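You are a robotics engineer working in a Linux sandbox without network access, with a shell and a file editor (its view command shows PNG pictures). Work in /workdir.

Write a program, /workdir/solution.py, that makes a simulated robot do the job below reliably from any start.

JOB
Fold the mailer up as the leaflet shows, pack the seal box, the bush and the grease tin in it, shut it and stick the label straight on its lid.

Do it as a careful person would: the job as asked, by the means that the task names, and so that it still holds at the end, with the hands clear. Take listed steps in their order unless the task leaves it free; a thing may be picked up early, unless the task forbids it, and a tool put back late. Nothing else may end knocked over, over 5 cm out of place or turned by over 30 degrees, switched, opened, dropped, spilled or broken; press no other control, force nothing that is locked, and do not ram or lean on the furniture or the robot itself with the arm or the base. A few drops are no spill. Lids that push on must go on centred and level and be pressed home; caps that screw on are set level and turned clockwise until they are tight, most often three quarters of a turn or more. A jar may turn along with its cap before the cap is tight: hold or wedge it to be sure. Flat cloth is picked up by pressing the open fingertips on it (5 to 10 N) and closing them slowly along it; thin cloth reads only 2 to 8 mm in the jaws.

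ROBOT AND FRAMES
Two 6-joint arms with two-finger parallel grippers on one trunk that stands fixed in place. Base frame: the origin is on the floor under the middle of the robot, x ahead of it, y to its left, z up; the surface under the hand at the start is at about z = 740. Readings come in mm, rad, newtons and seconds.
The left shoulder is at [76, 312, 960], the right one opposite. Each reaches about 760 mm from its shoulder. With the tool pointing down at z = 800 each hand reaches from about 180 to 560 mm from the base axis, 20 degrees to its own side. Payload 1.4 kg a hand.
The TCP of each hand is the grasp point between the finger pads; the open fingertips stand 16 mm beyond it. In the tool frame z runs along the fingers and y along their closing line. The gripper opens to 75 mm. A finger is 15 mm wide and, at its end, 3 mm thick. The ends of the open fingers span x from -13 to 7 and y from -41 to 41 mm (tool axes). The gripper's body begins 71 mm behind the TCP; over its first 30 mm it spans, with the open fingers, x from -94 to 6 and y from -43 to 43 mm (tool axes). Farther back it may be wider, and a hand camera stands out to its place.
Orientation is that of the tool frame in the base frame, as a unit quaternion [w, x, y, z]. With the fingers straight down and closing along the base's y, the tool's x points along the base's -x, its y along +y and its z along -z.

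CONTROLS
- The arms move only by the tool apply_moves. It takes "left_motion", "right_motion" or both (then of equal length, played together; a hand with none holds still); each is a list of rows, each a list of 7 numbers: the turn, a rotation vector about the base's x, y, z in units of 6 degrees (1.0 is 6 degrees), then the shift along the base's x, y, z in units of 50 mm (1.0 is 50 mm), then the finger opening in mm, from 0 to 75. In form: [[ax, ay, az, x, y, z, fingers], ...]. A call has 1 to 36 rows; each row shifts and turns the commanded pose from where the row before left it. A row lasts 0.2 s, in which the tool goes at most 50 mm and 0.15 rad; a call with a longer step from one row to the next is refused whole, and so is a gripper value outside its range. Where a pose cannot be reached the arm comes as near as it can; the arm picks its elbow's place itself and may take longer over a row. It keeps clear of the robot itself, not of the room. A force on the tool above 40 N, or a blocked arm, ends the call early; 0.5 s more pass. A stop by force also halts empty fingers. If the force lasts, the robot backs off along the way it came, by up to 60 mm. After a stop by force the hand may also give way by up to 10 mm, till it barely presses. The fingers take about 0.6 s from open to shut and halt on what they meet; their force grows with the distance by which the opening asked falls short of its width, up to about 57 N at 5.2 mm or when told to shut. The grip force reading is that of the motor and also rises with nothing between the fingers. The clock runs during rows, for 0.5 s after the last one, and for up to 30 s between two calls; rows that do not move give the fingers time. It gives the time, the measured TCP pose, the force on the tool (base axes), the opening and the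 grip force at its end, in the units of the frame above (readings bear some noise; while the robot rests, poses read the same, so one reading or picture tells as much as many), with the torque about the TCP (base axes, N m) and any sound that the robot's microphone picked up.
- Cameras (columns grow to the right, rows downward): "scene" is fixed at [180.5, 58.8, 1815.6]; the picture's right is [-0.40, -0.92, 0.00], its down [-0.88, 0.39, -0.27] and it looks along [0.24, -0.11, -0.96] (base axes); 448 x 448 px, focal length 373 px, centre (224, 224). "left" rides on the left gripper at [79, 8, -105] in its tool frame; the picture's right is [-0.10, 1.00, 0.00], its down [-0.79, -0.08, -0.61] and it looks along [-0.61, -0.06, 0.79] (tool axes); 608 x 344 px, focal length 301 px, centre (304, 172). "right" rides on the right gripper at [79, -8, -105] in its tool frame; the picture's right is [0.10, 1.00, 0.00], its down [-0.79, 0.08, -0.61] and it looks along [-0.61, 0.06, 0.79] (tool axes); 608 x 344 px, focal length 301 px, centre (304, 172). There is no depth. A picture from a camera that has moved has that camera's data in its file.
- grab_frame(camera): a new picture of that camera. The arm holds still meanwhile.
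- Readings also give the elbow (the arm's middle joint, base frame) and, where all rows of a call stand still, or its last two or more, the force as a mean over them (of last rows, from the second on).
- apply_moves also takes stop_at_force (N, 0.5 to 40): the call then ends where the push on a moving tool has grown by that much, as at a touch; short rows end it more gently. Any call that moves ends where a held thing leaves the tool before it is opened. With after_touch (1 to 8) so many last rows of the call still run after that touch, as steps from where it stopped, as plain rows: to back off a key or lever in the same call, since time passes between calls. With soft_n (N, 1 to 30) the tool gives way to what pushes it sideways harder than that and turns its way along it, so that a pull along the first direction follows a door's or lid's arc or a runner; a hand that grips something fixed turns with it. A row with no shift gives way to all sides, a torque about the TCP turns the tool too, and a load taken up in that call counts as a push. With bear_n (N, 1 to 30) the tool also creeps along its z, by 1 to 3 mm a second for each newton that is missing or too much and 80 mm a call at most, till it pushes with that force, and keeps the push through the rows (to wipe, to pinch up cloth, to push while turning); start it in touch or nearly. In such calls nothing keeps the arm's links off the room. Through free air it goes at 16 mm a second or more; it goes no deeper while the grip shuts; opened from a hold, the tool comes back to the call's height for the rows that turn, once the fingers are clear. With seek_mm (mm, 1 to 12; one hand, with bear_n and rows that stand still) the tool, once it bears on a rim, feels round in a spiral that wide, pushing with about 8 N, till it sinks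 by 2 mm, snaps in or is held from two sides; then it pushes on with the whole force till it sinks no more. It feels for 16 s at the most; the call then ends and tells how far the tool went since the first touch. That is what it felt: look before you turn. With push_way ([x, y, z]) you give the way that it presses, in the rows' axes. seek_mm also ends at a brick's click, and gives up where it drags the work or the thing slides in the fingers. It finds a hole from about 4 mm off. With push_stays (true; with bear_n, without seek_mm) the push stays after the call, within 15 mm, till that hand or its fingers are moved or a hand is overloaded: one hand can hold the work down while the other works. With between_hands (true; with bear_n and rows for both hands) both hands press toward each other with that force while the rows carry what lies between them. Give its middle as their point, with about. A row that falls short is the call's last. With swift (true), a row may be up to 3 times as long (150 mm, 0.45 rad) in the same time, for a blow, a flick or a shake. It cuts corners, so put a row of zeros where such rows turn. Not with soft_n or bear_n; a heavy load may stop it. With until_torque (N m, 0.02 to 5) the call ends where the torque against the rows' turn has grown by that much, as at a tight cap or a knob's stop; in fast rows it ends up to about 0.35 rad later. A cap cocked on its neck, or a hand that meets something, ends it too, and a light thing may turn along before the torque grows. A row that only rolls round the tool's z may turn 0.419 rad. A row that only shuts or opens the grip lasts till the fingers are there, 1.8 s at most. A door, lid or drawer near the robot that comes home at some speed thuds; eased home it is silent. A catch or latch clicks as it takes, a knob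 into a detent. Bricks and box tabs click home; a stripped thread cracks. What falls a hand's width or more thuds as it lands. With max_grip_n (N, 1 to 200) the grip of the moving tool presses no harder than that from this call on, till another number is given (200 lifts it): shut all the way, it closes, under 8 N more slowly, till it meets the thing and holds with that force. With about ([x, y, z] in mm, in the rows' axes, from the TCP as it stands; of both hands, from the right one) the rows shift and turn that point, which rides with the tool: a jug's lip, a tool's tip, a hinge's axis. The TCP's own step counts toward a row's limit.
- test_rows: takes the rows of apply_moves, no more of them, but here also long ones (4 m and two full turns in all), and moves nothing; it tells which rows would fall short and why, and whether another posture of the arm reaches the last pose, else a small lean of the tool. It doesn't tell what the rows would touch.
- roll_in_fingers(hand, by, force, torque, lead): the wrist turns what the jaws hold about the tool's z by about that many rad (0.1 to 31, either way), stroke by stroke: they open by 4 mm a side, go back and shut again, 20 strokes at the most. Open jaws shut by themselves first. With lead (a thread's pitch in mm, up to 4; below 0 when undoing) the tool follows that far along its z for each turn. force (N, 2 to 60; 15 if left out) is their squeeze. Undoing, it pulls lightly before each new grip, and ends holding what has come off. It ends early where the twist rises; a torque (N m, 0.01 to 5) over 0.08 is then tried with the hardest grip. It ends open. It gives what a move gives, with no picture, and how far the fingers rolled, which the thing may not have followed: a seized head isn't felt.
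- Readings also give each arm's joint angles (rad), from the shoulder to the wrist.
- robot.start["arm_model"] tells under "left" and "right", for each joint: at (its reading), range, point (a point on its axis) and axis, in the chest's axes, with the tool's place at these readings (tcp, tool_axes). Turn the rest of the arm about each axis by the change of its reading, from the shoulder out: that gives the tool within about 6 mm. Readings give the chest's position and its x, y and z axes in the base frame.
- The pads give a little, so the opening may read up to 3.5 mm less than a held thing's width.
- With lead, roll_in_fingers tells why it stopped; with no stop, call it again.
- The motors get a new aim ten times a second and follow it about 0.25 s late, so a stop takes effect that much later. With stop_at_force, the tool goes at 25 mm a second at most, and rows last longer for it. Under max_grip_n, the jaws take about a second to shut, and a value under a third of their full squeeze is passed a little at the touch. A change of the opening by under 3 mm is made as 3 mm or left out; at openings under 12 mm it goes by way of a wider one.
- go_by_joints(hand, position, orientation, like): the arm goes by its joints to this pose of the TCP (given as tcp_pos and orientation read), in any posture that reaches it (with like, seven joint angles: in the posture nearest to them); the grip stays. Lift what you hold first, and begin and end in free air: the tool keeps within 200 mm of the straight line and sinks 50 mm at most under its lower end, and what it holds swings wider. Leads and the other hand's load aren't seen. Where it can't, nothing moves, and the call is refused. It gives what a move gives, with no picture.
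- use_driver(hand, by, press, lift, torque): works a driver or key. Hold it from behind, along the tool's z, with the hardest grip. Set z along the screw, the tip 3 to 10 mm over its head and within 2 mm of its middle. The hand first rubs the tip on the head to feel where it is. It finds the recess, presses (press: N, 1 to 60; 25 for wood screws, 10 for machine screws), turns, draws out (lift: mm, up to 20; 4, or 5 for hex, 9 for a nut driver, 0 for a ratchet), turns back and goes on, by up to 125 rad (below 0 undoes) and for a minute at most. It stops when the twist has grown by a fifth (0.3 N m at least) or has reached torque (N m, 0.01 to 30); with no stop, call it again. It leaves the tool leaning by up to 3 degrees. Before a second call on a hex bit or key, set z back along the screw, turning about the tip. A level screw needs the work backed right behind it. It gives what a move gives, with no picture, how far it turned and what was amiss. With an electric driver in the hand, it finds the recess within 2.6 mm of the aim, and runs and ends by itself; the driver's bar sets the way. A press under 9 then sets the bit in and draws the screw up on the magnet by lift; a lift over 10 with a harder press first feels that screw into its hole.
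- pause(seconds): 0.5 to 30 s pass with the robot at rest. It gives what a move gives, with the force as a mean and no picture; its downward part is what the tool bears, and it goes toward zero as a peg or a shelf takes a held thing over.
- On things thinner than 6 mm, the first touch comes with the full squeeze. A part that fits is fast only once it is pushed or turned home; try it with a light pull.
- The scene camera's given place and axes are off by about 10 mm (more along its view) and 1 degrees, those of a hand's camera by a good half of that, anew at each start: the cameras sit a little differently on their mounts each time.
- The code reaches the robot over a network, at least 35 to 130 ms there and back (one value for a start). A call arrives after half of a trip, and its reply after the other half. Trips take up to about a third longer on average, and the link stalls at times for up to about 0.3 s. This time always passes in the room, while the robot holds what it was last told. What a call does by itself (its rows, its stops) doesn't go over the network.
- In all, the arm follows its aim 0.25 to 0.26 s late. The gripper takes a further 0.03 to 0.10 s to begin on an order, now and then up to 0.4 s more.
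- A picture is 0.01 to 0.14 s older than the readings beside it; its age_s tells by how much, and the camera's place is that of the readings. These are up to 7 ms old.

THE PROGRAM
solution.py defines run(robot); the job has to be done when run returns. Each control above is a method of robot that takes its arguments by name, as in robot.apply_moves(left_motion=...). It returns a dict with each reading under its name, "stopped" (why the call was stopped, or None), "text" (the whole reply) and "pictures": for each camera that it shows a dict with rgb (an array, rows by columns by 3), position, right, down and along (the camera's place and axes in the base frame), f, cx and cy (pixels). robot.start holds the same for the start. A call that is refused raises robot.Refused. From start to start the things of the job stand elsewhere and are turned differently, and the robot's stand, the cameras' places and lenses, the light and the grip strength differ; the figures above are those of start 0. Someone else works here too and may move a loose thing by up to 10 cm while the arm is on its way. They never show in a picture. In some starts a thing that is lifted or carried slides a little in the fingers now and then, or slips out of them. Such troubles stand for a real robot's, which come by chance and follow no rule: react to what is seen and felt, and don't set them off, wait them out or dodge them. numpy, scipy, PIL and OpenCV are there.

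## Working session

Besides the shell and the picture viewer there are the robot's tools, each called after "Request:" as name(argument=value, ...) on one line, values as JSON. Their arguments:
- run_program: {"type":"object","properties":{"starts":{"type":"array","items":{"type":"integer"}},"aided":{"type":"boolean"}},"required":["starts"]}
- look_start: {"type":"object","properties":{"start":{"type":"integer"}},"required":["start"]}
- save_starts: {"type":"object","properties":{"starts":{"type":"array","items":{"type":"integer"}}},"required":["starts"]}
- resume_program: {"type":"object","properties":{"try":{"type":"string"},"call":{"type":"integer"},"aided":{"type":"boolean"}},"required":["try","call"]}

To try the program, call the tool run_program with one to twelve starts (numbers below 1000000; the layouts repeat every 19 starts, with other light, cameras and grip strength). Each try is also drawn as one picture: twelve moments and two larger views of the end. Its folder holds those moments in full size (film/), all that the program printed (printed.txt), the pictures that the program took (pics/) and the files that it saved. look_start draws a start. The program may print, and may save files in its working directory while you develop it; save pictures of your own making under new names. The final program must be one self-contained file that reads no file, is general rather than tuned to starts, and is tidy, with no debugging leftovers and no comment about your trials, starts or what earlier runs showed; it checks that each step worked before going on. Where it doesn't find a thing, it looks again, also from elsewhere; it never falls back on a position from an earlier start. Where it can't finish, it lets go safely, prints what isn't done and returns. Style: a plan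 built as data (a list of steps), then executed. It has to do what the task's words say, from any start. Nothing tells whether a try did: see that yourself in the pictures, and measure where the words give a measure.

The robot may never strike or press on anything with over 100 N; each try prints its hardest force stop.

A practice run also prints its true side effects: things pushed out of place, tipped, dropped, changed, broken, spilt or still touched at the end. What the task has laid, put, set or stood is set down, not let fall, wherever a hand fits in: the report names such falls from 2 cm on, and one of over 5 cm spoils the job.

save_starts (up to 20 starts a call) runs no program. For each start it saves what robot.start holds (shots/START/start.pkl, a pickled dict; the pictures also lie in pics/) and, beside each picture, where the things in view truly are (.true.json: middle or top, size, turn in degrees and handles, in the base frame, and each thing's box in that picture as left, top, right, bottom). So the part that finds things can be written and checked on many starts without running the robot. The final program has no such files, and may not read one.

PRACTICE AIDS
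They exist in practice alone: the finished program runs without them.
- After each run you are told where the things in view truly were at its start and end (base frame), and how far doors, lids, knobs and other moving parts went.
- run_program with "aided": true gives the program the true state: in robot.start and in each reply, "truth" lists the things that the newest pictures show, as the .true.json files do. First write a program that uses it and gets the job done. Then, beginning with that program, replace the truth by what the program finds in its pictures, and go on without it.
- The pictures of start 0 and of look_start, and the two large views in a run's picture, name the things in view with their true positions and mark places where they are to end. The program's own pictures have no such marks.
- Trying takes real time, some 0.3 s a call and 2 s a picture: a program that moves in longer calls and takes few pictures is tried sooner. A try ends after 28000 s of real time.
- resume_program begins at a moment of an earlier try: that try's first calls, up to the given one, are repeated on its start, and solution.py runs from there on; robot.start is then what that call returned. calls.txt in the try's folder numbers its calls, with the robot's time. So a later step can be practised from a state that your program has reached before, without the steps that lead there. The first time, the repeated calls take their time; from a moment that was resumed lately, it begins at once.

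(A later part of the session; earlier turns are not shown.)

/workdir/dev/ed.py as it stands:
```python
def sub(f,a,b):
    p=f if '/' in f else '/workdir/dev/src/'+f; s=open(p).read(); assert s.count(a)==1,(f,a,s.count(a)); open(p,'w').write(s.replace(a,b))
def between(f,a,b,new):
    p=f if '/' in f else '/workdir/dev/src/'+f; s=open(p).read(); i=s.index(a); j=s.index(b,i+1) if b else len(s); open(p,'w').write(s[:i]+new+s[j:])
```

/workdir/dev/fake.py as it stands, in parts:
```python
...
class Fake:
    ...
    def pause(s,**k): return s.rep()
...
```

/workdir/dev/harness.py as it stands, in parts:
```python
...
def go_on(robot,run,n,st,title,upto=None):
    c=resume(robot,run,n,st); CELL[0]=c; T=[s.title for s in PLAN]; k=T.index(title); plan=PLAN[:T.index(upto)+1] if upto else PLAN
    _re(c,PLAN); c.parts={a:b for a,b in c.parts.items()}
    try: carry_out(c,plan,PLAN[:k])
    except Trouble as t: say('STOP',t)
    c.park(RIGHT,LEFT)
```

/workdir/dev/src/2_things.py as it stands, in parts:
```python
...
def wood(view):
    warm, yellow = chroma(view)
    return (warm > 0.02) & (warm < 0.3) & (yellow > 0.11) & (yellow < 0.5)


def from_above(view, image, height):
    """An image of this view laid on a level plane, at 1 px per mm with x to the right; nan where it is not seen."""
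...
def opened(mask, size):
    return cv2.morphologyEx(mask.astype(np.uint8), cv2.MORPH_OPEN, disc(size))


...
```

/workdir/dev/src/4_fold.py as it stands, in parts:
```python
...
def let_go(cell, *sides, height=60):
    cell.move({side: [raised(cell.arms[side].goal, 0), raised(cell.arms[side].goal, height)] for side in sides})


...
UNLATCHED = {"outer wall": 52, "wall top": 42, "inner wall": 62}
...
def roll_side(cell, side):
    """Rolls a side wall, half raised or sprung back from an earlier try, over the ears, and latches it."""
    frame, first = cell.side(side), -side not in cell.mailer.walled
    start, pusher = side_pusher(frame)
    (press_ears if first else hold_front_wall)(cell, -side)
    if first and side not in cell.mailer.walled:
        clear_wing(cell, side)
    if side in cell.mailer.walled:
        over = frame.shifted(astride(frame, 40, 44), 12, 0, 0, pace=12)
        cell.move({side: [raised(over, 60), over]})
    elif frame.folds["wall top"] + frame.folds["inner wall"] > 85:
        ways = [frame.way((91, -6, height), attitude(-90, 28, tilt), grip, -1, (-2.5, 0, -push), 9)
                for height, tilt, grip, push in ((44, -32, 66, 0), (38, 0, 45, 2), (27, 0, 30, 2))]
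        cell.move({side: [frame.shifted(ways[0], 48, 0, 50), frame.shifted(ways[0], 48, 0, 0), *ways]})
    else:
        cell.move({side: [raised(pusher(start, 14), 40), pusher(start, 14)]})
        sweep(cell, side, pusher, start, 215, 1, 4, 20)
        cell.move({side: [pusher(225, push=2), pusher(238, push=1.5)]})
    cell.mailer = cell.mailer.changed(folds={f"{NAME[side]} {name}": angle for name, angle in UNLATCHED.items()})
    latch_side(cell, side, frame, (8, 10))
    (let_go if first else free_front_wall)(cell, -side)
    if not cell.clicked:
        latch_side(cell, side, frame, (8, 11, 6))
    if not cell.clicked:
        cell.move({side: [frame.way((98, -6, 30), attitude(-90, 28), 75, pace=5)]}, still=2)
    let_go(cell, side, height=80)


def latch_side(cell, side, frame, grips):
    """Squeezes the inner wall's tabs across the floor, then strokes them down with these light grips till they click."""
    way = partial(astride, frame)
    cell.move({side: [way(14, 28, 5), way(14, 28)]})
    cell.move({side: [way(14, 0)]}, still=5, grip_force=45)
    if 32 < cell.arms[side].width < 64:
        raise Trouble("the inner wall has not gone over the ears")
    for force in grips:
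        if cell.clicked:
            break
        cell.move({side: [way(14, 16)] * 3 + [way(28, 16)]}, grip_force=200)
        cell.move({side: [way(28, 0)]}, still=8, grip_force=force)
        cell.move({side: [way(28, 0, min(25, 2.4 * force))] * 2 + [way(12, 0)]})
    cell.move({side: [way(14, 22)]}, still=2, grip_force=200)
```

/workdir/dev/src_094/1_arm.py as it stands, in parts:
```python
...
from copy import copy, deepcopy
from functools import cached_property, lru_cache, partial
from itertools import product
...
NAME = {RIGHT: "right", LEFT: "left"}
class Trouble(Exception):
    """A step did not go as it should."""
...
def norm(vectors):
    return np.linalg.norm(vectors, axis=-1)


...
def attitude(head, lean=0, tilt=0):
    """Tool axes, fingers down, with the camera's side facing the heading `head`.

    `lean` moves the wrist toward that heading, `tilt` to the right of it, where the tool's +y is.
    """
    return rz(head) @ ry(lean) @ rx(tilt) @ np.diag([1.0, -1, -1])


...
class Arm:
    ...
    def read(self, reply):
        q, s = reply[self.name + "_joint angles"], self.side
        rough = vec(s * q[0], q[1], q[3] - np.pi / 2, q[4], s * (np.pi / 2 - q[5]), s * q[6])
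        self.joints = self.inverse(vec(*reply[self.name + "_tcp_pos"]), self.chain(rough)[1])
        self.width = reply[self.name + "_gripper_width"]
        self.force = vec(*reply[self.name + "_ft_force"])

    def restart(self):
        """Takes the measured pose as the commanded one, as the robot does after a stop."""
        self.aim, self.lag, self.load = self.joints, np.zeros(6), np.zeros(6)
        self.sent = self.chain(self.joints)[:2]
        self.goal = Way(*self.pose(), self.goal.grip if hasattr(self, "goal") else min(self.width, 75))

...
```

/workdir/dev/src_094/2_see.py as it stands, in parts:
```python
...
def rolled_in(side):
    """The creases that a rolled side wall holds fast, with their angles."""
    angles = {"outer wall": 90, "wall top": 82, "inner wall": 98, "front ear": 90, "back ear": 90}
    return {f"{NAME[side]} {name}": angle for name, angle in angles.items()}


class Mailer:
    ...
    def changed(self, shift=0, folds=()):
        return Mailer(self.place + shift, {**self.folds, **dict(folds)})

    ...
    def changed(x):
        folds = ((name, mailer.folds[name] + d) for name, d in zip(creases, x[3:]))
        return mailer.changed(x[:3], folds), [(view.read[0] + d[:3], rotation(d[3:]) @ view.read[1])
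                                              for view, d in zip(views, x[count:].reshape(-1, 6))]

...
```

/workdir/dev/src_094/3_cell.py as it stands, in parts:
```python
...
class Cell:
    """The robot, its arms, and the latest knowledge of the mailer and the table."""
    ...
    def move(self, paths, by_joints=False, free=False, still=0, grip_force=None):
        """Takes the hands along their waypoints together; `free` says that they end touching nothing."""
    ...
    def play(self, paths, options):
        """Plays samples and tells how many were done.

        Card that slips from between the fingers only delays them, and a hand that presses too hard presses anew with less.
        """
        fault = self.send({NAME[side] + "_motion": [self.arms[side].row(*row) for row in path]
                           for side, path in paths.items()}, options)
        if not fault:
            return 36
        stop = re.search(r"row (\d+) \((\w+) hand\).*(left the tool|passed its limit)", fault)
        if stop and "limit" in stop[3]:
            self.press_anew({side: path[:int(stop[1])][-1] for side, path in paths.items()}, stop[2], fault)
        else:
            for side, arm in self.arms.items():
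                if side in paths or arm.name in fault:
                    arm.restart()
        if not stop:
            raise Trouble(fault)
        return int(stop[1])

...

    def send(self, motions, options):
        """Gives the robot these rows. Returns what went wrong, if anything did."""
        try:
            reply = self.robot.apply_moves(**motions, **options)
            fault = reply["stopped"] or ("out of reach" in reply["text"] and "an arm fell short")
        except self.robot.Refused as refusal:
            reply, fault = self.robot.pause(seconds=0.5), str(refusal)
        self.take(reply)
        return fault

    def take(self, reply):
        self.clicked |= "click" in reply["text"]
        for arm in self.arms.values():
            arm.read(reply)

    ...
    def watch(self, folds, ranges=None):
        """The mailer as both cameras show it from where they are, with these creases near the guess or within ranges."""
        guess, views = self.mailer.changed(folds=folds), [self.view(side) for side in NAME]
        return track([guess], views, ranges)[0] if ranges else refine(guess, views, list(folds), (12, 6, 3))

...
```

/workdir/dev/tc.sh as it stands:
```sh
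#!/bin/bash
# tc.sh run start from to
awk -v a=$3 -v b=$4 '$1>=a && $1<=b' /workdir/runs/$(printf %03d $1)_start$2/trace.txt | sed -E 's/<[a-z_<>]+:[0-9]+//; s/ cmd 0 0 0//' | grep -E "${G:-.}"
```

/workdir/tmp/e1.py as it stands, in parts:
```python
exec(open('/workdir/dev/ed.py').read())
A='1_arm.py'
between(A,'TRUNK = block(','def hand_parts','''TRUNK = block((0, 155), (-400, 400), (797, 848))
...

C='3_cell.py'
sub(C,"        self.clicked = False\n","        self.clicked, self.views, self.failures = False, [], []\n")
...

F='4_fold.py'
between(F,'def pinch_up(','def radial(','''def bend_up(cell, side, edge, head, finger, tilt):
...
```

```bash
cd /workdir; cat runs/102_start19/log.txt | cut -c1-170
```

```text
414 r [80 -4 15] w 27.7 row=89.8 rwt=98.2 riw=61.2 fw=88.9 bw=86.4 g 2 F [-3  1 -2] [431  12 741 -97   0]
416 r [78 -5 35] w 25.9 row=88.8 rwt=91.9 riw=64.5 fw=90.0 bw=87.6 g 1 F [0 0 3] [431  13 745 -97   2]
418 r [83 -5 40] w 15.8 row=89.0 rwt=80.3 riw=87.9 fw=91.3 bw=89.1 g 44 F [-1  1  0] [431  14 747 -98   4]
gap 9.2
420 r [82 -5 29] w 15.4 row=89.8 rwt=77.2 riw=91.6 fw=91.3 bw=89.1 g 42 F [-3  3 -4] [431  16 742 -97   0]
422 r [83 -6 28] w 14.6 row=90.4 rwt=74.3 riw=95.5 fw=91.3 bw=89.1 g 38 F [ -3   3 -14] [431  16 741 -97   0]
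424 r [84 -5 27] w 13.2 row=90.4 rwt=71.5 riw=100.7 fw=91.3 bw=89.0 g 32 F [ -5   4 -21] [431  16 741 -97   0]
426 r [83 -4 28] w 12.6 row=90.4 rwt=70.5 riw=102.6 fw=91.3 bw=89.1 g 30 F [ -3   5 -10] [431  16 741 -97   0]
428 r [82 -8 11] w 26.6 row=89.0 rwt=72.5 riw=96.0 fw=91.4 bw=89.2 g 0 F [0 0 0] [431  16 741 -97   0]
430 r [78 -7 35] w 25.2 row=88.4 rwt=72.2 riw=84.1 fw=91.4 bw=89.3 g 0 F [-3  0  1] [431  16 741 -97   0]
432 r [85 -5 36] w 8.9 row=90.0 rwt=68.3 riw=111.6 fw=91.4 bw=89.8 g 17 F [2 0 0] [431  17 741 -97   0]
gap 8.6
434 r [85 -6 35] w 8.9 row=90.0 rwt=68.5 riw=111.5 fw=91.4 bw=89.8 g 18 F [ -2   4 -13] [431  17 741 -97   0]
436 r [86 -6 33] w 9.0 row=90.0 rwt=68.9 riw=111.1 fw=91.4 bw=89.8 g 17 F [ -2   4 -16] [431  17 741 -97   0]
438 r [86 -5 30] w 9.1 row=90.0 rwt=69.4 riw=110.7 fw=91.4 bw=89.8 g 18 F [ -3   5 -21] [431  17 741 -97   0]
440 r [85 -4 30] w 8.9 row=90.0 rwt=69.6 riw=110.5 fw=91.4 bw=89.8 g 16 F [ -3   6 -12] [431  17 741 -97   0]
442 r [80 -2 23] w 26.0 row=88.7 rwt=68.8 riw=94.9 fw=91.4 bw=89.9 g 1 F [-1  1 -1] [431  17 741 -97   0]
444 r [78 -2 37] w 26.0 row=87.7 rwt=67.1 riw=85.8 fw=91.4 bw=89.9 g 0 F [0 0 0] [431  17 741 -97   0]
  !! 445 ['stopped in row 4 (right hand): the held thing left the tool; the commanded pose is now the measured one']
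446 r [84 -2 37] w 9.2 row=90.0 rwt=69.2 riw=110.8 fw=91.2 bw=82.1 g 8 F [0 0 1] [432  17 742 -97   0]
gap 9.2
448 r [84 -2 35] w 9.4 row=89.9 rwt=75.4 riw=104.8 fw=83.8 bw=82.3 g 9 F [ 0  3 -8] [432  17 741 -97   0]
450 r [84 -2 30] w 9.6 row=89.6 rwt=79.5 riw=100.8 fw=83.8 bw=82.6 g 10 F [ -1   4 -11] [432  17 741 -97   0]
  !! 451 ['heard: click, click']
452 r [85 -1 16] w 9.5 row=89.6 rwt=80.4 riw=100.0 fw=84.6 bw=84.2 g 11 F [ -2   2 -12] [432  18 741 -97   0]
```

```bash
cd /workdir; dev/tc.sh 99 19 413 425; dev/tc.sh 102 19 443 451; grep -l "left the tool" runs/094*/log.txt | wc -l; grep -h "left the tool" runs/094*/log.txt | wc -l
```

```text
413 run:5 R at 80 -4 15 err 2 2 1 F 0 0 -1 w 28 g 2
413 run:5 l at -61 2 48 err 6 -2 -6 cmd 0 0 -18 F -3 -2 -16 w 31 g 0
416 run:5 R at 81 -3 16 err -1 3 2 F -1 1 0 w 19 g 6
416 run:5 l at -56 5 58 err 11 2 5 cmd 0 0 -18 F -1 0 0 w 32 g 0
417 run:5 R at 80 -4 16 err -2 2 2 F 0 0 -1 w 19 g 5
417 run:5 l at -57 5 56 err -1 0 -2 cmd 0 0 -18 F 0 0 -2 w 32 g 0
420 run:5 R at 78 -4 16 err -2 2 2 F -1 0 0 w 23 g 1
420 run:5 l at -57 5 56 err -1 0 -2 cmd 0 0 -18 F 0 -1 -1 w 32 g 0
423 let_go:1 L at -60 1 110 err -4 -4 -8 F 0 0 1 w 32 g 0
443 run:5 R at 78 -2 37 err -1 4 -1 F 0 0 0 w 26 g 0
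443 run:5 l at -60 1 45 err 7 -3 -8 cmd 0 0 -18 F -2 -3 -16 w 31 g 0
445 run:5 R at 84 -2 37 err -3 4 -1 F 0 0 1 w 9 g 8
445 run:5 l at -54 5 57 err 13 1 3 cmd 0 0 -18 F 0 0 -2 w 32 g 0
447 run:7 R at 84 -2 35 err -3 4 5 cmd 0 0 -3 F 0 3 -8 w 9 g 9
447 run:7 l at -55 4 56 err 0 0 -1 cmd 0 0 -18 F 0 0 -1 w 32 g 0
449 run:7 R at 84 -2 30 err -3 4 10 cmd 0 0 -6 F -1 4 -11 w 10 g 10
449 run:7 l at -55 4 56 err 0 0 -1 cmd 0 0 -18 F 0 0 -4 w 32 g 0
451 run:7 R at 85 -1 16 err -2 5 4 cmd 0 0 -8 F -2 2 -12 w 10 g 11
451 run:7 l at -55 4 56 err 0 0 -1 cmd 0 0 -18 F 0 0 -2 w 32 g 0
2
2
```

```bash
cd /workdir; cat runs/0[6-9]*/log.txt | grep '!!' | grep -v 'heard' | sed -E 's/[0-9.]+/N/g' | cut -c1-250 | sort | uniq -c | sort -rn | head -20; grep -h -i "refus\|would come\|too near\|too close" runs/0[6-9]*/log.txt | cut -c1-200 | head
```

```text
    454   !! N ['stops so far: N, the hardest at N N']
     21   !! N ['stopped in row N (right hand): the force on the tool passed its limit at N N (the readings are from after the stop); the commanded pose is now the measured one']
     17   !! N ["left hand out of reach, approached as far as the arm can: row N (row N: the arm would meet the robot's body; short by N mm and N rad)"]
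     16   !! N ['stopped in row N (left hand): the held thing left the tool; the commanded pose is now the measured one']
     15   !! N ['the left forearm leant on something, up to N N']
     12   !! N ['the right forearm leant on something, up to N N']
     12   !! N ['stops so far: N']
     12   !! N ["right hand out of reach, approached as far as the arm can: row N (row N: the arm would meet the robot's body; short by N mm and N rad)"]
     10   !! N ['stopped in row N (right hand): the held thing left the tool; the commanded pose is now the measured one']
      6   !! N ['stopped in row N (left hand): the force on the tool passed its limit at N N (the readings are from after the stop); the commanded pose is now the measured one']
      5   !! N ['left hand out of reach, approached as far as the arm can: row N (row N: joint N at its end (N is at the shoulder); short by N mm and N rad)']
      4   !! N ['stops so far: N, the hardest at N N', 'stopped in row N (right hand): the force on the tool passed its limit at N N (the readings are from after the stop); the commanded pose is now the measured one']
      4   !! N ["left hand out of reach, approached as far as the arm can: row N (row N: the arm would meet the robot's body; short by N mm and N rad)", 'stops so far: N']
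      2   !! N ['the right forearm leant on something, up to N N', 'stops so far: N, the hardest at N N']
      2   !! N ["right hand out of reach, approached as far as the arm can: row N (row N: the arm would meet the robot's body; short by N mm and N rad)", 'the right forearm leant on something, up to N N']
      2   !! N ["right hand out of reach, approached as far as the arm can: row N (row N: the arm can't take that pose from this posture; short by N mm and N rad)"]
      2   !! N ["left hand out of reach, approached as far as the arm can: row N (row N: the arm can't take that pose from this posture; short by N mm and N rad)"]
      1   !! N ['the right forearm leant on something, up to N N', 'stopped in row N (right hand): the arm was blocked; the commanded pose is now the measured one']
      1   !! N ['the right forearm leant on something, up to N N', 'stopped in row N (right hand): the arm was blocked (forearm on something outside); the commanded pose is now the measured one']
      1   !! N ['stops so far: N, the hardest at N N', 'stopped in row N (left hand): the force on the tool passed its limit at N N (the readings are from after the stop); the commanded pose is now the measured one']
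```

```bash
cd /workdir; grep -n -A6 "def walled\|def rolled_in" dev/src/2_see.py; sed -n '/^def refine/,/^def search_place/p' dev/src/2_see.py; cat dev/src/2_things.py
```

```text
145:def rolled_in(side):
146-    """The creases that a rolled side wall holds fast, with their angles."""
147-    angles = {"outer wall": 90, "wall top": 82, "inner wall": 98, "front ear": 90, "back ear": 90}
148-    return {f"{NAME[side]} {name}": angle for name, angle in angles.items()}
149-
150-
151-class Mailer:
--
170:    def walled(self):
171-        """The sides whose walls are rolled in."""
172-        return [side for side in NAME if all(abs(self.folds[name] - angle) < 25 for name, angle in rolled_in(side).items())]
173-
174-    def frames(self):
175-        """For each panel, the turn and shift that take its middle sheet from the blank to the room."""
176-        frames = {None: (self.axes, self.origin + UP * CARD / 2)}
def refine(mailer, views, creases, reaches, give=0.2):
    """Fits the mailer's place, these creases and small errors of the cameras to the edges in the views.

    `give` is the weight, in px per mm, that keeps the place where it was. The views take their new poses.
    """
    count = 3 + len(creases)
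    weights = np.r_[np.full(3, give), np.full(len(creases), 0.3), np.tile((1, 1, 1, 4, 4, 4), len(views))]

    def changed(x):
        folds = ((name, mailer.folds[name] + d) for name, d in zip(creases, x[3:]))
        return mailer.changed(x[:3], folds), [(view.read[0] + d[:3], rotation(d[3:]) @ view.read[1])
                                              for view, d in zip(views, x[count:].reshape(-1, 6))]

    x = np.concatenate([np.zeros(count)] + [np.r_[view.place - view.read[0], turn_of(view.axes @ view.read[1].T)]
                                            for view in views])
    fitted = mailer
    for reach in reaches:
        matches = [match_edges(fitted, view, reach)[0] for view in views]
        scale = max(reach / 4, 0.8)

        def misfit(x):
            trial, poses = changed(x)
            gaps = np.concatenate([((view.project(trial.points(numbers, flat), *pose) - found) * across).sum(1)
                                   for view, pose, (numbers, flat, found, across) in zip(views, poses, matches)])
            return np.r_[np.sign(gaps) * np.sqrt(np.log1p((gaps / scale) ** 2)) * min(scale, 1), x * weights]

        x = least_squares(misfit, x, max_nfev=8).x
        fitted, poses = changed(x)
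        for view, pose in zip(views, poses):
            view.place, view.axes = pose
    return fitted


def carried_by(*creases):
    """The numbers of the panels that turn with these creases."""
    family = list(creases)
    for name, panel in PANELS.items():
        family += [name] * (panel.parent in family)
    return [list(PANELS).index(name) for name in family]


def surprise(mailer, guess):
    """What it counts against a mailer that its creases are not as guessed, in border points."""
    return 2 * sum(np.log1p(((angle - guess.folds[name]) / 6) ** 2) for name, angle in mailer.folds.items())


def climb(guess, views, ranges):
    """Shifts a guess and turns its creases, in ever smaller steps, for as long as it covers the card better."""
    def merit(trial):
        return cover(trial, views) / PIXELS_PER_POINT - surprise(trial, guess)

    best, mailer = merit(guess), guess
    for size, creases in ((16, ()), (8, ()), (4, ()), (4, ranges), (2, ranges), (1, ranges)):
        moves = [(sign * size * shift, (), 0) for shift in np.diag((1, 1, 0.4)) for sign in (1, -1)]
        moves += [(0, [name], 1.5 * sign * size) for name in creases for sign in (1, -1)]
        before = None
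        while best != before:
            before = best
            for shift, names, turn in moves:
                trial = mailer.changed(shift, {name: np.clip(mailer.folds[name] + turn, *ranges[name]) for name in names})
                best, mailer = max((best, mailer), (merit(trial), trial), key=lambda entry: entry[0])
    return mailer


def likeness(mailer, guess, views, only=slice(None)):
    return support(mailer, views, 2, only) @ (1, -0.65) + cover(mailer, views) / PIXELS_PER_POINT - surprise(mailer, guess)


def scan_crease(mailer, guess, views, crease, low, high):
    """Tries a crease over its range and keeps the angle that the views bear out best."""
    only = np.isin(BORDER_PANEL, carried_by(crease))
    trials = [mailer.changed(folds={crease: angle}) for angle in np.arange(low, high + 1, 2.0)]
    return max(trials, key=lambda trial: likeness(trial, guess, views, only))


def settle(guess, views, ranges):
    """Fits a guess at the mailer to the views. Returns its likeness, the mailer and the views with their new poses.

    The creases named in `ranges` may be anywhere within them, and other bent ones may have sprung back a little.
    """
    views, fast = [copy(view) for view in views], {name: a for side in guess.walled for name, a in rolled_in(side).items()}
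    fast.update({f"{name} lid wing": 90 for name in NAME.values() if guess.folds["lid"] > 72})
    bent = {name: (min(a, 0.75 * a) - 6, max(a, 0.75 * a) + 6) for name, a in guess.folds.items() if abs(a) > 3}
    ranges = {name: ranges.get(name) or bent[name] for name in PANELS
              if name in {**bent, **ranges} and name not in fast and not name.endswith("top")}
    guess = guess.changed(folds=fast)
    mailer = refine(climb(guess, views, ranges), views, list(ranges), (6, 3))
    for name, limits in ranges.items():
        mailer = scan_crease(mailer, guess, views, name, *limits)
    mailer = refine(mailer, views, list(ranges), (4, 3))
    mailer = mailer.changed(folds={name: np.clip(mailer.folds[name], *limits) for name, limits in ranges.items()})
    return likeness(mailer, guess, views), mailer, views


def track(guesses, views, ranges):
    """The mailer as the views show it, and the share of its edges that they bear out."""
    _, mailer, views = max((settle(guess, views, ranges) for guess in guesses), key=lambda entry: entry[0])
    found, sought = support(mailer, views)
    return mailer, found / max(sought, 100)


def locate_camera(mailer, view):
    """The camera's pose from the blank's outline, with a weight matrix for it; None if it won't fit."""
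    place, axes, x = view.place, view.axes, np.zeros(6)
    for reach in (36, 24, 14, 8, 4, 3):
        (numbers, flat, found, across), count = match_edges(mailer, view, reach)
        if len(found) < 40:
            return None
        points = mailer.points(numbers, flat)

        def misfit(x):
            pixels = view.project(points, place + x[:3], rotation(x[3:] / 3.5) @ axes)
            return np.r_[((pixels - found) * across).sum(1), x * reach / 150]

        fit = least_squares(misfit, x, loss="cauchy", f_scale=reach / 5)
        x = fit.x
        view.place, view.axes = place + x[:3], rotation(x[3:] / 3.5) @ axes
    if np.median(np.abs(fit.fun[:-6])) > 0.45 or len(found) < 0.7 * count:
        return None
    spread = np.linalg.inv(fit.jac.T @ fit.jac) * 0.3 ** 2 + np.eye(6) * 0.6 ** 2
    return np.linalg.cholesky(np.linalg.inv(spread)).T


def locate_fingers(arm, views):
    """Points on the open fingertips' outline (tool axes), their pixels and the outline's normals."""
    tint = np.mean([np.abs(view.rgb[..., 2].astype(float) - view.rgb[..., 0]) for view in views], 0)
    grey = np.median(tint[:110]) - tint
    inside = (grey > 0.5 * np.median(grey[230:270, 150:190])).astype(float)
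    corners = np.array([(7, 7, -5), (7, 3, 16), (7, 0, 16), (-7, 0, 16), (-19, 0, 0)]) + (0, arm.width / 2, 0)
    rows = [(mirror * (a + (b - a) * k), mirror * unit(b - a), mirror * vec(*normal))
            for mirror in (vec(1, 1, 1), vec(1, -1, 1))
            for a, b, normal, shares in zip(corners, corners[1:], [(0, 1, 0), (0, 0, 1), (0, -1, 0), (0, -1, 0)],
                                            [np.linspace(0.1, 0.85, 6), (0.4, 0.5, 0.6), (0.3, 0.5, 0.7), (0.3, 0.6)])
            for k in shares]
    points, tangents, normals = map(np.array, zip(*rows))
    x = np.zeros(6)

    def project(points, x):
        return views[0].project(points, *arm.mount(np.r_[np.zeros(12), x * ERROR_SPREAD[12:]]))

    for reach in (28, 20, 12, 6, 3, 3):
        pixels, across = outward(lambda p: project(p, x), points, tangents, normals)
        found, drop = find_edges(grey, inside, pixels, across, reach)
        good = np.nan_to_num(drop) > 0.35
        x = least_squares(lambda x: np.r_[((project(points, x) - found) * across).sum(1)[good], x * 0.5],
                          x, loss="soft_l1", f_scale=reach / 4).x
    return points[good], found[good], across[good]




# ---------------------------------------------------------------- the parts, the label and the table

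# A part: the test for its colour, the height and size of what has that colour, its width in the jaws,
# and its place in the mailer with the hand's lean there.
Part = namedtuple("Part", "colour height size width force place lean")
PARTS = {
    "seal box": Part(lambda warm, yellow: (warm < -0.05) & (yellow < -0.16), 17, (59, 28), 46, 8, (34, -3), 31),
    "grease tin": Part(lambda warm, yellow: (warm < -0.2) & (yellow > 0.2), 15, (48, 47), 47, 13, (-35, 16), 39),
    "bush": Part(lambda warm, yellow: (warm > 0.05) & (yellow > 0.55), 7.5, (37, 33), 26, 15, (-14, -24), 20),
}
LABEL_SIZE, FEEDER_HEIGHT = (90, 70), 75
MAP_CORNER, MAP_SIZE = vec(100, -700), (750, 1400)


def chroma(view):
    """The picture's log ratios of red to green and of green to blue."""
    logs = np.log(cv2.GaussianBlur(view.rgb.astype(np.float32), (0, 0), 0.6) + 8)
    return logs[..., 0] - logs[..., 1], logs[..., 1] - logs[..., 2]


def wood(view):
    warm, yellow = chroma(view)
    return (warm > 0.02) & (warm < 0.3) & (yellow > 0.11) & (yellow < 0.5)


def from_above(view, image, height):
    """An image of this view laid on a level plane, at 1 px per mm with x to the right; nan where it is not seen."""
    lens = np.array([[view.focal, 0, view.centre[0]], [0, view.focal, view.centre[1]], [0, 0, 1]])
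    plane = np.c_[np.eye(3)[:, :2], vec(*MAP_CORNER, TABLE + height) - view.place]
    steep = view.rays(np.indices(image.shape)[::-1].reshape(2, -1).T)[:, 2].reshape(image.shape) < -0.3
    return cv2.warpPerspective(np.where(steep & ~view.hidden, image, np.nan).astype(np.float32), lens @ view.axes.T @ plane,
                               MAP_SIZE, flags=cv2.INTER_LINEAR | cv2.WARP_INVERSE_MAP, borderValue=np.nan)


def disc(size):
    return cv2.getStructuringElement(cv2.MORPH_ELLIPSE, (size, size))


def opened(mask, size):
    return cv2.morphologyEx(mask.astype(np.uint8), cv2.MORPH_OPEN, disc(size))


def patches(plan, size):
    """The wholly seen patches of a mask from above, holes filled and spurs cut off: middle, heading and sides."""
    def outlines(mask):
        found = cv2.findContours(mask, cv2.RETR_LIST, cv2.CHAIN_APPROX_NONE)[0]
        return [outline for outline in found if 0.3 < -cv2.contourArea(outline, True) / np.prod(size) < 2]

    mask = cv2.morphologyEx((plan > 0.5).astype(np.uint8), cv2.MORPH_CLOSE, disc(5))
    mask = cv2.drawContours(np.zeros_like(mask), outlines(mask), -1, 1, cv2.FILLED)
    mask = opened(mask, size[1] // 7 * 2 + 1)
    unseen = cv2.dilate(np.isnan(plan).astype(np.uint8), disc(5))
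    for outline in outlines(mask):
        if unseen[outline[:, 0, 1], outline[:, 0, 0]].mean() < 0.05:
            _, sides, angle = cv2.minAreaRect(outline)
            moments = cv2.moments(cv2.convexHull(outline))
            yield (MAP_CORNER + vec(moments["m10"], moments["m01"]) / moments["m00"],
                   angle + 90 * (sides[1] > sides[0]), vec(max(sides), min(sides)) + 0.5)


def ring(middle, radius):
    angles = np.arange(0, 360, 10)
    return middle[:2] + radius * np.c_[cosd(angles), sind(angles)]


def spot_part(name, views, possible=lambda middle: True):
    """Where a part lies, by the view that shows it best: x, y and the heading of its long side; None if none does."""
    part, found = PARTS[name], []
    for view in views:
        ground = from_above(view, wood(view) | (view.blueness[1] == 1), part.height)
        for middle, heading, sides in patches(from_above(view, part.colour(*chroma(view)), part.height), part.size):
            around = sample(ground, ring(middle, part.size[0] / 2 + 20) - MAP_CORNER, 0)
            misfit, sight = np.abs(sides / part.size - 1).max(), np.r_[middle, TABLE] - view.place
            if misfit < 0.33 and np.nansum(around) > 0.4 * np.isfinite(around).sum() + 1 and possible(middle):
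                found.append((norm(sight) ** 2 / -sight[2] * (0.15 + misfit), vec(*middle, heading)))
    return min(found, key=lambda entry: entry[0])[1] if found else None


def area_inside(name, mailer, view):
    """How many square mm of a part's top the view shows within the open mailer, where the light is bluer."""
    part, (warm, yellow) = PARTS[name], chroma(view)
    pale = (abs(warm) < 0.2) & (abs(yellow + 0.07) < 0.18) & (view.rgb.min(2) > 60) & (view.blueness[1] == 0)
    mask = pale if name == "seal box" else part.colour(warm, yellow + 0.18 * (warm < 0))
    points = block(np.arange(-78, 79, 2), np.arange(-48, 49, 2), (CARD + part.height,)) @ mailer.axes.T + mailer.origin
    points = points[mailer.depth(view.place, unit(points - view.place)) > norm(points - view.place)]
    return 4 * np.nansum(sample(opened(mask, 2), view.project(points), 0))


def spot_label(views):
    """Where the views best show a white label on a dark feeder amid bare wood: x, y and turn; None if nowhere."""
    def masks(view):
        bare = wood(view)
        red, _, blue = np.median(view.rgb[bare], 0) if bare.any() else (0, 0, 255)
        return (view.rgb.min(2) > min(1.35 * blue, 240),
                (view.rgb[..., 0] < 0.7 * red) & ~bare & (view.blueness[1] != 1), bare)

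    plans = np.array([[from_above(view, mask, FEEDER_HEIGHT)[::4, ::4] for mask in masks(view)] for view in views])
    shares, found = np.nansum(plans, 0) / (np.isfinite(plans).sum(0) + 0.2), []
    for turn in range(-145, -34, 5):
        u, v = np.moveaxis((np.indices((81, 81)).T - 40) * 4 @ rz(turn)[:2, :2], 2, 0)
        label = (abs(u) < 35) & (abs(v) < 45)
        zones = label, (abs(u) < 55) & (abs(v - 38) < 55) & ~label, abs(np.hypot(u, v - 30) - 115) < 10
        merit = np.prod([cv2.filter2D(share, -1, zone / zone.sum()) for share, zone in zip(shares, zones)], 0)
        _, best, _, spot = cv2.minMaxLoc(merit)
        found.append((best, *(MAP_CORNER + 4 * vec(*spot)), turn))
    merit, *place = max(found)
    return vec(*place) if merit > 0.1 else None


def fit_label(view, middle, axes):
    """By how much (x, y, turn) the label is seen off this pose, and the share of its outline that bears it out."""
    white = np.where(view.hidden, np.nan, cv2.morphologyEx(view.rgb.min(2), cv2.MORPH_CLOSE, disc(7)))
    half = vec(*LABEL_SIZE[::-1], 0) / 2
    normals = np.repeat([(1, 0, 0), (0, 1, 0), (-1, 0, 0), (0, -1, 0)], 16, 0)
    tangents = np.cross(UP, normals)
    rim = (normals + tangents * np.tile(np.linspace(-0.85, 0.85, 16), 4)[:, None]) * half
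    paper = np.nanpercentile(np.r_[sample(white, view.project(middle + 0.6 * rim @ axes.T)), 100], 80)
    x = np.zeros(3)

    def project(points, x):
        return view.project(middle + (*x[:2], 0) + points @ (rz(x[2]) @ axes).T)

    for reach in (24, 12, 6, 3):
        pixels, across = outward(lambda points: project(points, x), rim, tangents, normals)
        found, drop = find_edges(white, white > 0.75 * paper, pixels, across, reach)
        good = np.nan_to_num(drop) > 0.2
        x = least_squares(lambda x: np.r_[((project(rim, x) - found) * across).sum(1)[good], x * 0.05],
                          x, loss="cauchy", f_scale=reach / 4).x
    return x, good.mean()


def feeder_points(label, front):
    """Points that fill the feeder under a label at this place, from this far along the label on."""
    points = block(np.arange(-58, 59, 3), np.arange(front, 95, 3), np.arange(FEEDER_HEIGHT, 40, -5))
    return points @ rz(label[2]).T + (*label[:2], TABLE)


class Table:
    """What is fixed about the work: the table's front edge, all that stands on it, and the robot's trunk."""

    GRID = 5

    def __init__(self, views, loose, label):
        """Maps where the views show no bare wood, but for the `loose` points, which belong to the job's things."""
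        plans = np.array([from_above(view, wood(view), 0) for view in views])
        bare = opened(np.nansum(plans, 0) > 0.5, 15) > 0
        covered = np.zeros(bare.shape, np.uint8)
        for point in (loose - MAP_CORNER).astype(int).tolist():
            cv2.circle(covered, point, 22, 1, cv2.FILLED)
        lines = np.arange(250, MAP_SIZE[1] - 250)
        first = bare[lines].argmax(1)
        edge = (np.c_[first, lines] + MAP_CORNER)[bare[lines, first] & (covered[lines, first] == 0)]
        self.edge = least_squares(lambda line: np.polyval(line, edge[:, 1]) - edge[:, 0], (0, np.median(edge[:, 0])),
                                  loss="cauchy", f_scale=5).x
        inward = self.behind_edge(np.indices(MAP_SIZE).T + MAP_CORNER)
        taken = opened(np.isfinite(plans).any(0) & ~bare & (covered == 0) & (inward > 10), 25)
        depth = cv2.distanceTransform(taken, cv2.DIST_L2, 5)[::self.GRID, ::self.GRID].T
        heights = np.arange(0, 300, self.GRID)
        solid = heights < np.maximum(1.5 * depth, (depth > 0) * (FEEDER_HEIGHT + 2))[..., None]
        self.shape = np.array(solid.shape)
        for zone in TRUNK_ZONES:
            solid[tuple(slice(low, high + 1) for low, high in self.cells(zone))] = True
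        solid[self.cells(feeder_points(label, -LABEL_SIZE[0] / 2))] = True
        self.gaps = (distance_transform_edt(~solid) * self.GRID).clip(0, 99).astype(np.uint8)

    def cells(self, points):
        cells = ((points - (*MAP_CORNER, TABLE)) / self.GRID + 0.5).clip(0, self.shape - 1).astype(int)
        return tuple(np.moveaxis(cells, -1, 0))

    def gap(self, points):
        """How far the nearest of these points stays from all that is fixed."""
        return self.gaps[self.cells(points)].min(-1).astype(float)

    def behind_edge(self, points):
        return points[..., 0] - np.polyval(self.edge, points[..., 1])
```

```bash
cd /workdir; python3 - <<'E'
exec(open('dev/ed.py').read())
sub('2_things.py',"FEEDER_HEIGHT)[::4, ::4] for","FEEDER_HEIGHT)[::4, ::4].copy() for")
sub('2_things.py','''        plans = np.array([from_above(view, wood(view), 0) for view in views])
        bare = opened(np.nansum(plans, 0) > 0.5, 15) > 0
''','''        plan = reduce(np.fmax, (from_above(view, wood(view), 0) for view in views))
        bare = opened(plan > 0.5, 15) > 0
''')
sub('2_things.py',"np.isfinite(plans).any(0) & ~bare","np.isfinite(plan) & ~bare")
sub('1_arm.py',"lru_cache, partial","lru_cache, partial, reduce")
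sub('2_things.py',"(34, -3), 31)","(34, 5), 36)")
between('4_fold.py','    cell.mailer = cell.mailer.changed(folds={f"{NAME[side]} {name}": angle for name, angle in UNLATCHED',None,'''    cell.mailer = cell.mailer.changed(folds={f"{NAME[side]} {name}": angle for name, angle in UNLATCHED.items()})
    latch_side(cell, side, frame)
    (let_go if first else free_front_wall)(cell, -side)
    let_go(cell, side, height=75)


def latch_side(cell, side, frame):
    """Squeezes the inner wall's tabs across the floor, then strokes them down into their slots till they click.

    The strokes leave the wall some play, for a firm grip sets the tabs on the slots' far rims.
    """
    way = partial(astride, frame)
    cell.move({side: [way(14, 28, 5), way(14, 28)]})
    cell.move({side: [way(14, 0)]}, still=5, grip_force=45)
    if 32 < cell.arms[side].width < 64:
        raise Trouble("the inner wall has not gone over the ears")
    for grip in 9.5, 9.2, 9.8, 8.9, 10.2, 9.3:
        if not cell.clicked:
            cell.move({side: [way(14, 18)] * 3 + [way(34, 18)]}, grip_force=200)
            cell.move({side: [way(34, grip)] * 5 + [way(16, grip, 7, 4)] * 2 + [way(14, grip)]})
    if cell.clicked:
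        cell.mailer = cell.mailer.changed(folds=rolled_in(side))
    wide = frame.way((98, -6, 30), attitude(-90, 28), 75, pace=5)
    cell.move({side: [way(14, 22) if cell.clicked else wide]}, still=2, grip_force=200)
''')
between('3_cell.py','        stop = re.search(r"row','    def send(','''        stop = re.search(r"row (\\d+) \\((\\w+) hand\\).*(left the tool|passed its limit)", fault)
        if not stop:
            for side in NAME if "blocked" in fault else paths:
                self.arms[side].restart()
            raise Trouble(fault)
        self.press_anew({side: path[:int(stop[1])][-1] for side, path in paths.items()}, "limit" in fault and stop[2], fault)
        return int(stop[1])

    def press_anew(self, samples, overloaded, fault):
        """After a stop has made both hands go slack: winds them up again, one that was overloaded less."""
        goals = {side: arm.goal for side, arm in self.arms.items()}
        samples = {side: samples.get(side, (arm.aim, arm.goal.grip, arm.load)) for side, arm in self.arms.items()}
        self.take(self.robot.pause(seconds=0.8))
        for side, arm in self.arms.items():
            arm.restart()
            if arm.name == overloaded:
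                arm.most_force = 0.8 * min(arm.most_force, norm(samples[side][2][:3]))
        if min(arm.most_force for arm in self.arms.values()) < 7:
            raise Trouble(fault)
        self.play({side: [(joints, grip, load * share) for share in np.linspace(0, 1, 8)]
                   for side, (joints, grip, load) in samples.items()}, {})
        for side, arm in self.arms.items():
            arm.goal = goals[side]

''')
E
cat > dev/x10.py <<'E'
W=['right outer wall','right wall top','right inner wall','front wall','back wall']
_ls=latch_side
def latch_side(c,s,f):
    if type(c) is Cell: watch(c,[w.replace('right',NAME[s]) for w in W],(s,))
    _ls(c,s,f); Cell.move=traced2
@guard
def run(robot):
    go_on(robot,99,438,19,'roll the right inner wall in')
E
dev/mk.sh dev/x9.py; OMP_NUM_THREADS=1 FAST=1 N=2 dev/dryall.sh 0 1 | cut -c1-200;  dev/mk.sh dev/x9.py dev/x10.py
```

```text
0 slides 4 aside 2 == call 501 t=970 stick the label on ok rooms 21 29 28 26 27 26 51 35 36 20 21 36 29 63 62 84 43 26 36 41 29 31
1 slides 5 aside 3 == call 524 t=993 stick the label on ok rooms 53 36 37 31 31 34 33 57 35 27 26 24 26 64 95 95 80 21 46 31 29 43
```

Request:
resume_program(try="runs/099_start19", call=438, aided=true)

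```text
start 19: the program ran to its end; ended at 1453 s after 371 calls; force stops 0; side effects: none; picture: runs/103_start19/film.png
truly, at the start (base frame, mm): mailer middle [348.0, -16.0, 741.0], turned -110.0 degrees; seal box middle [540.0, 325.0, 748.0], turned 172.0 degrees; mailer inside top [352.0, -17.0, 743.0], turned -110.0 degrees; bush middle [264.0, 166.0, 749.0], turned 145.0 degrees; grease tin middle [518.0, 162.0, 749.0], turned 98.0 degrees; label middle [490.0, -373.0, 815.0], turned -111.0 degrees; mailer left inner wall middle [411.0, 159.0, 741.0], turned to 0.0 degrees (shut 90.0, open 0.0); mailer left front ear middle [308.0, 117.0, 741.0], turned to -0.0 degrees (shut 90.0, open 0.0); mailer left wall top middle [400.0, 129.0, 741.0], turned to 0.0 degrees (shut 90.0, open 0.0); mailer left outer wall middle [389.0, 98.0, 741.0], turned to -0.0 degrees (shut 90.0, open 0.0); mailer right outer wall middle [307.0, -129.0, 741.0], turned to -0.0 degrees (shut 90.0, open 0.0); mailer right wall top middle [296.0, -160.0, 741.0], turned to 0.0 degrees (shut 90.0, open 0.0); mailer right inner wall middle [285.0, -191.0, 741.0], turned to 0.0 degrees (shut 90.0, open 0.0); mailer right front ear middle [233.0, -93.0, 741.0], turned to -0.0 degrees (shut 90.0, open 0.0); mailer right back ear middle [388.0, -148.0, 741.0], turned to 0.0 degrees (shut 90.0, open 0.0); mailer front wall middle [270.0, 12.0, 741.0], turned to 0.0 degrees (shut 90.0, open 0.0)
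truly, at the end (base frame, mm): label middle [442.0, 2.0, 800.0], turned -80.0 degrees; label feeder middle [526.0, -387.0, 777.0], turned -111.0 degrees; mailer right wall top middle [458.0, -64.0, 801.0], turned to 81.9 degrees (shut 90.0, open 0.0); mailer right outer wall middle [459.0, -67.0, 771.0], turned to 89.6 degrees (shut 90.0, open 0.0); mailer right inner wall middle [457.0, -60.0, 772.0], turned to 97.3 degrees (shut 90.0, open 0.0); mailer right lid wing middle [457.0, -55.0, 777.0], turned to 92.0 degrees (shut 90.0, open 0.0); mailer lid middle [440.0, 22.0, 798.0], turned to 91.5 degrees (shut 90.0, open 0.0); mailer front wall middle [386.0, 10.0, 771.0], turned to 89.4 degrees (shut 90.0, open 0.0); mailer tuck flap middle [389.0, 11.0, 770.0], turned to 88.1 degrees (shut 90.0, open 0.0); mailer back wall middle [491.0, 33.0, 771.0], turned to 91.0 degrees (shut 90.0, open 0.0)
truly, parts that move: mailer left inner wall turns from 90 (shut) to 0 (open) degrees: 0 at the start, 0 to 106.4 on the way, 97.4 at the end; mailer left front ear turns from 90 (shut) to 0 (open) degrees: -0 at the start, -0 to 117.6 on the way, 89.5 at the end; mailer left wall top turns from 90 (shut) to 0 (open) degrees: 0 at the start, 0 to 92.5 on the way, 81.8 at the end; mailer left outer wall turns from 90 (shut) to 0 (open) degrees: -0 at the start, -0 to 90.6 on the way, 89.6 at the end; mailer right outer wall turns from 90 (shut) to 0 (open) degrees: -0 at the start, -0 to 90.4 on the way, 89.6 at the end; mailer right wall top turns from 90 (shut) to 0 (open) degrees: 0 at the start, 0 to 85.5 on the way, 81.9 at the end; mailer right inner wall turns from 90 (shut) to 0 (open) degrees: 0 at the start, 0 to 110.6 on the way, 97.3 at the end; mailer right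 front ear turns from 90 (shut) to 0 (open) degrees: -0 at the start, -0 to 90.5 on the way, 89.8 at the end
```

```bash
cd /workdir; V='^=.*ok|ready|^off| go \(|aim|aside|raised in|detour|watch| at \[(?!.*BAD)' dev/lg.py 103 19 | cut -c1-170
```

```text
#### 19 
453 r [76 -8 11] w 28.8 row=88.8 rwt=85.5 riw=78.4 fw=91.1 bw=89.2 g 1 F [0 0 0] [428 15 741 -96 0]
455 r [81 -7 12] w 8.6 row=90.0 rwt=69.5 riw=110.6 fw=91.4 bw=89.9 g 41 F [3 -1 0] [428 16 741 -96 0]
457 r [81 -9 32] w 17.8 row=89.6 rwt=70.1 riw=105.0 fw=91.4 bw=90.0 g 0 F [1 -2 2] [428 16 741 -96 0]
459 r [81 -6 20] w 10.4 row=89.8 rwt=69.5 riw=108.4 fw=91.4 bw=90.2 g 6 F [0 3 -4] [428 16 741 -96 0]
461 r [83 -8 32] w 18.4 row=89.8 rwt=69.6 riw=107.7 fw=91.5 bw=90.3 g 0 F [0 0 0] [428 16 741 -96 0]
463 r [81 -5 20] w 10.0 row=89.9 rwt=69.4 riw=109.2 fw=91.4 bw=90.3 g 7 F [-2 3 -4] [428 16 741 -96 0]
465 r [82 -7 32] w 18.0 row=89.7 rwt=69.6 riw=106.6 fw=91.5 bw=90.4 g 0 F [0 0 1] [428 16 741 -96 0]
!! 466 [stopped in row 4 (right hand): held thing left tool
!! 469 [heard: click, click]
470 r [83 -4 14] w 9.4 row=89.6 rwt=80.4 riw=100.0 fw=83.7 bw=83.9 g 5 F [2 1 2] [429 15 742 -95 0]
472 r [83 -6 14] w 22.4 row=89.5 rwt=80.3 riw=98.9 fw=83.8 bw=84.0 g 0 F [-1 0 0] [429 15 741 -95 0]
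530 l [-79 -8 10] w 26.2 low=89.0 lwt=92.0 liw=70.6 fw=87.7 bw=88.2 g 8 F [-1 -1 0] [417 5 742 -96 0]
532 l [-87 -8 11] w 8.6 low=89.8 lwt=73.8 liw=106.4 fw=87.7 g 42 F [-1 -1 0] [418 5 742 -96 1]
534 l [-84 -8 31] w 17.6 low=89.7 lwt=75.4 liw=103.7 fw=87.7 g 0 F [-1 1 1] [418 5 742 -96 1]
!! 535 [heard: click, click]
536 l [-87 -8 9] w 9.5 low=89.6 lwt=82.2 liw=98.2 fw=88.0 bw=89.2 g 2 F [-1 -1 -1] [418 5 742 -96 1]
538 l [-82 -6 13] w 21.5 low=89.6 lwt=82.0 liw=97.3 fw=88.7 bw=89.2 g 0 F [1 0 0] [418 5 743 -96 1]
607 slide [413 -2 -101] [438 5 -102]
656 slide [436 1 -103] [450 5 -78]
```

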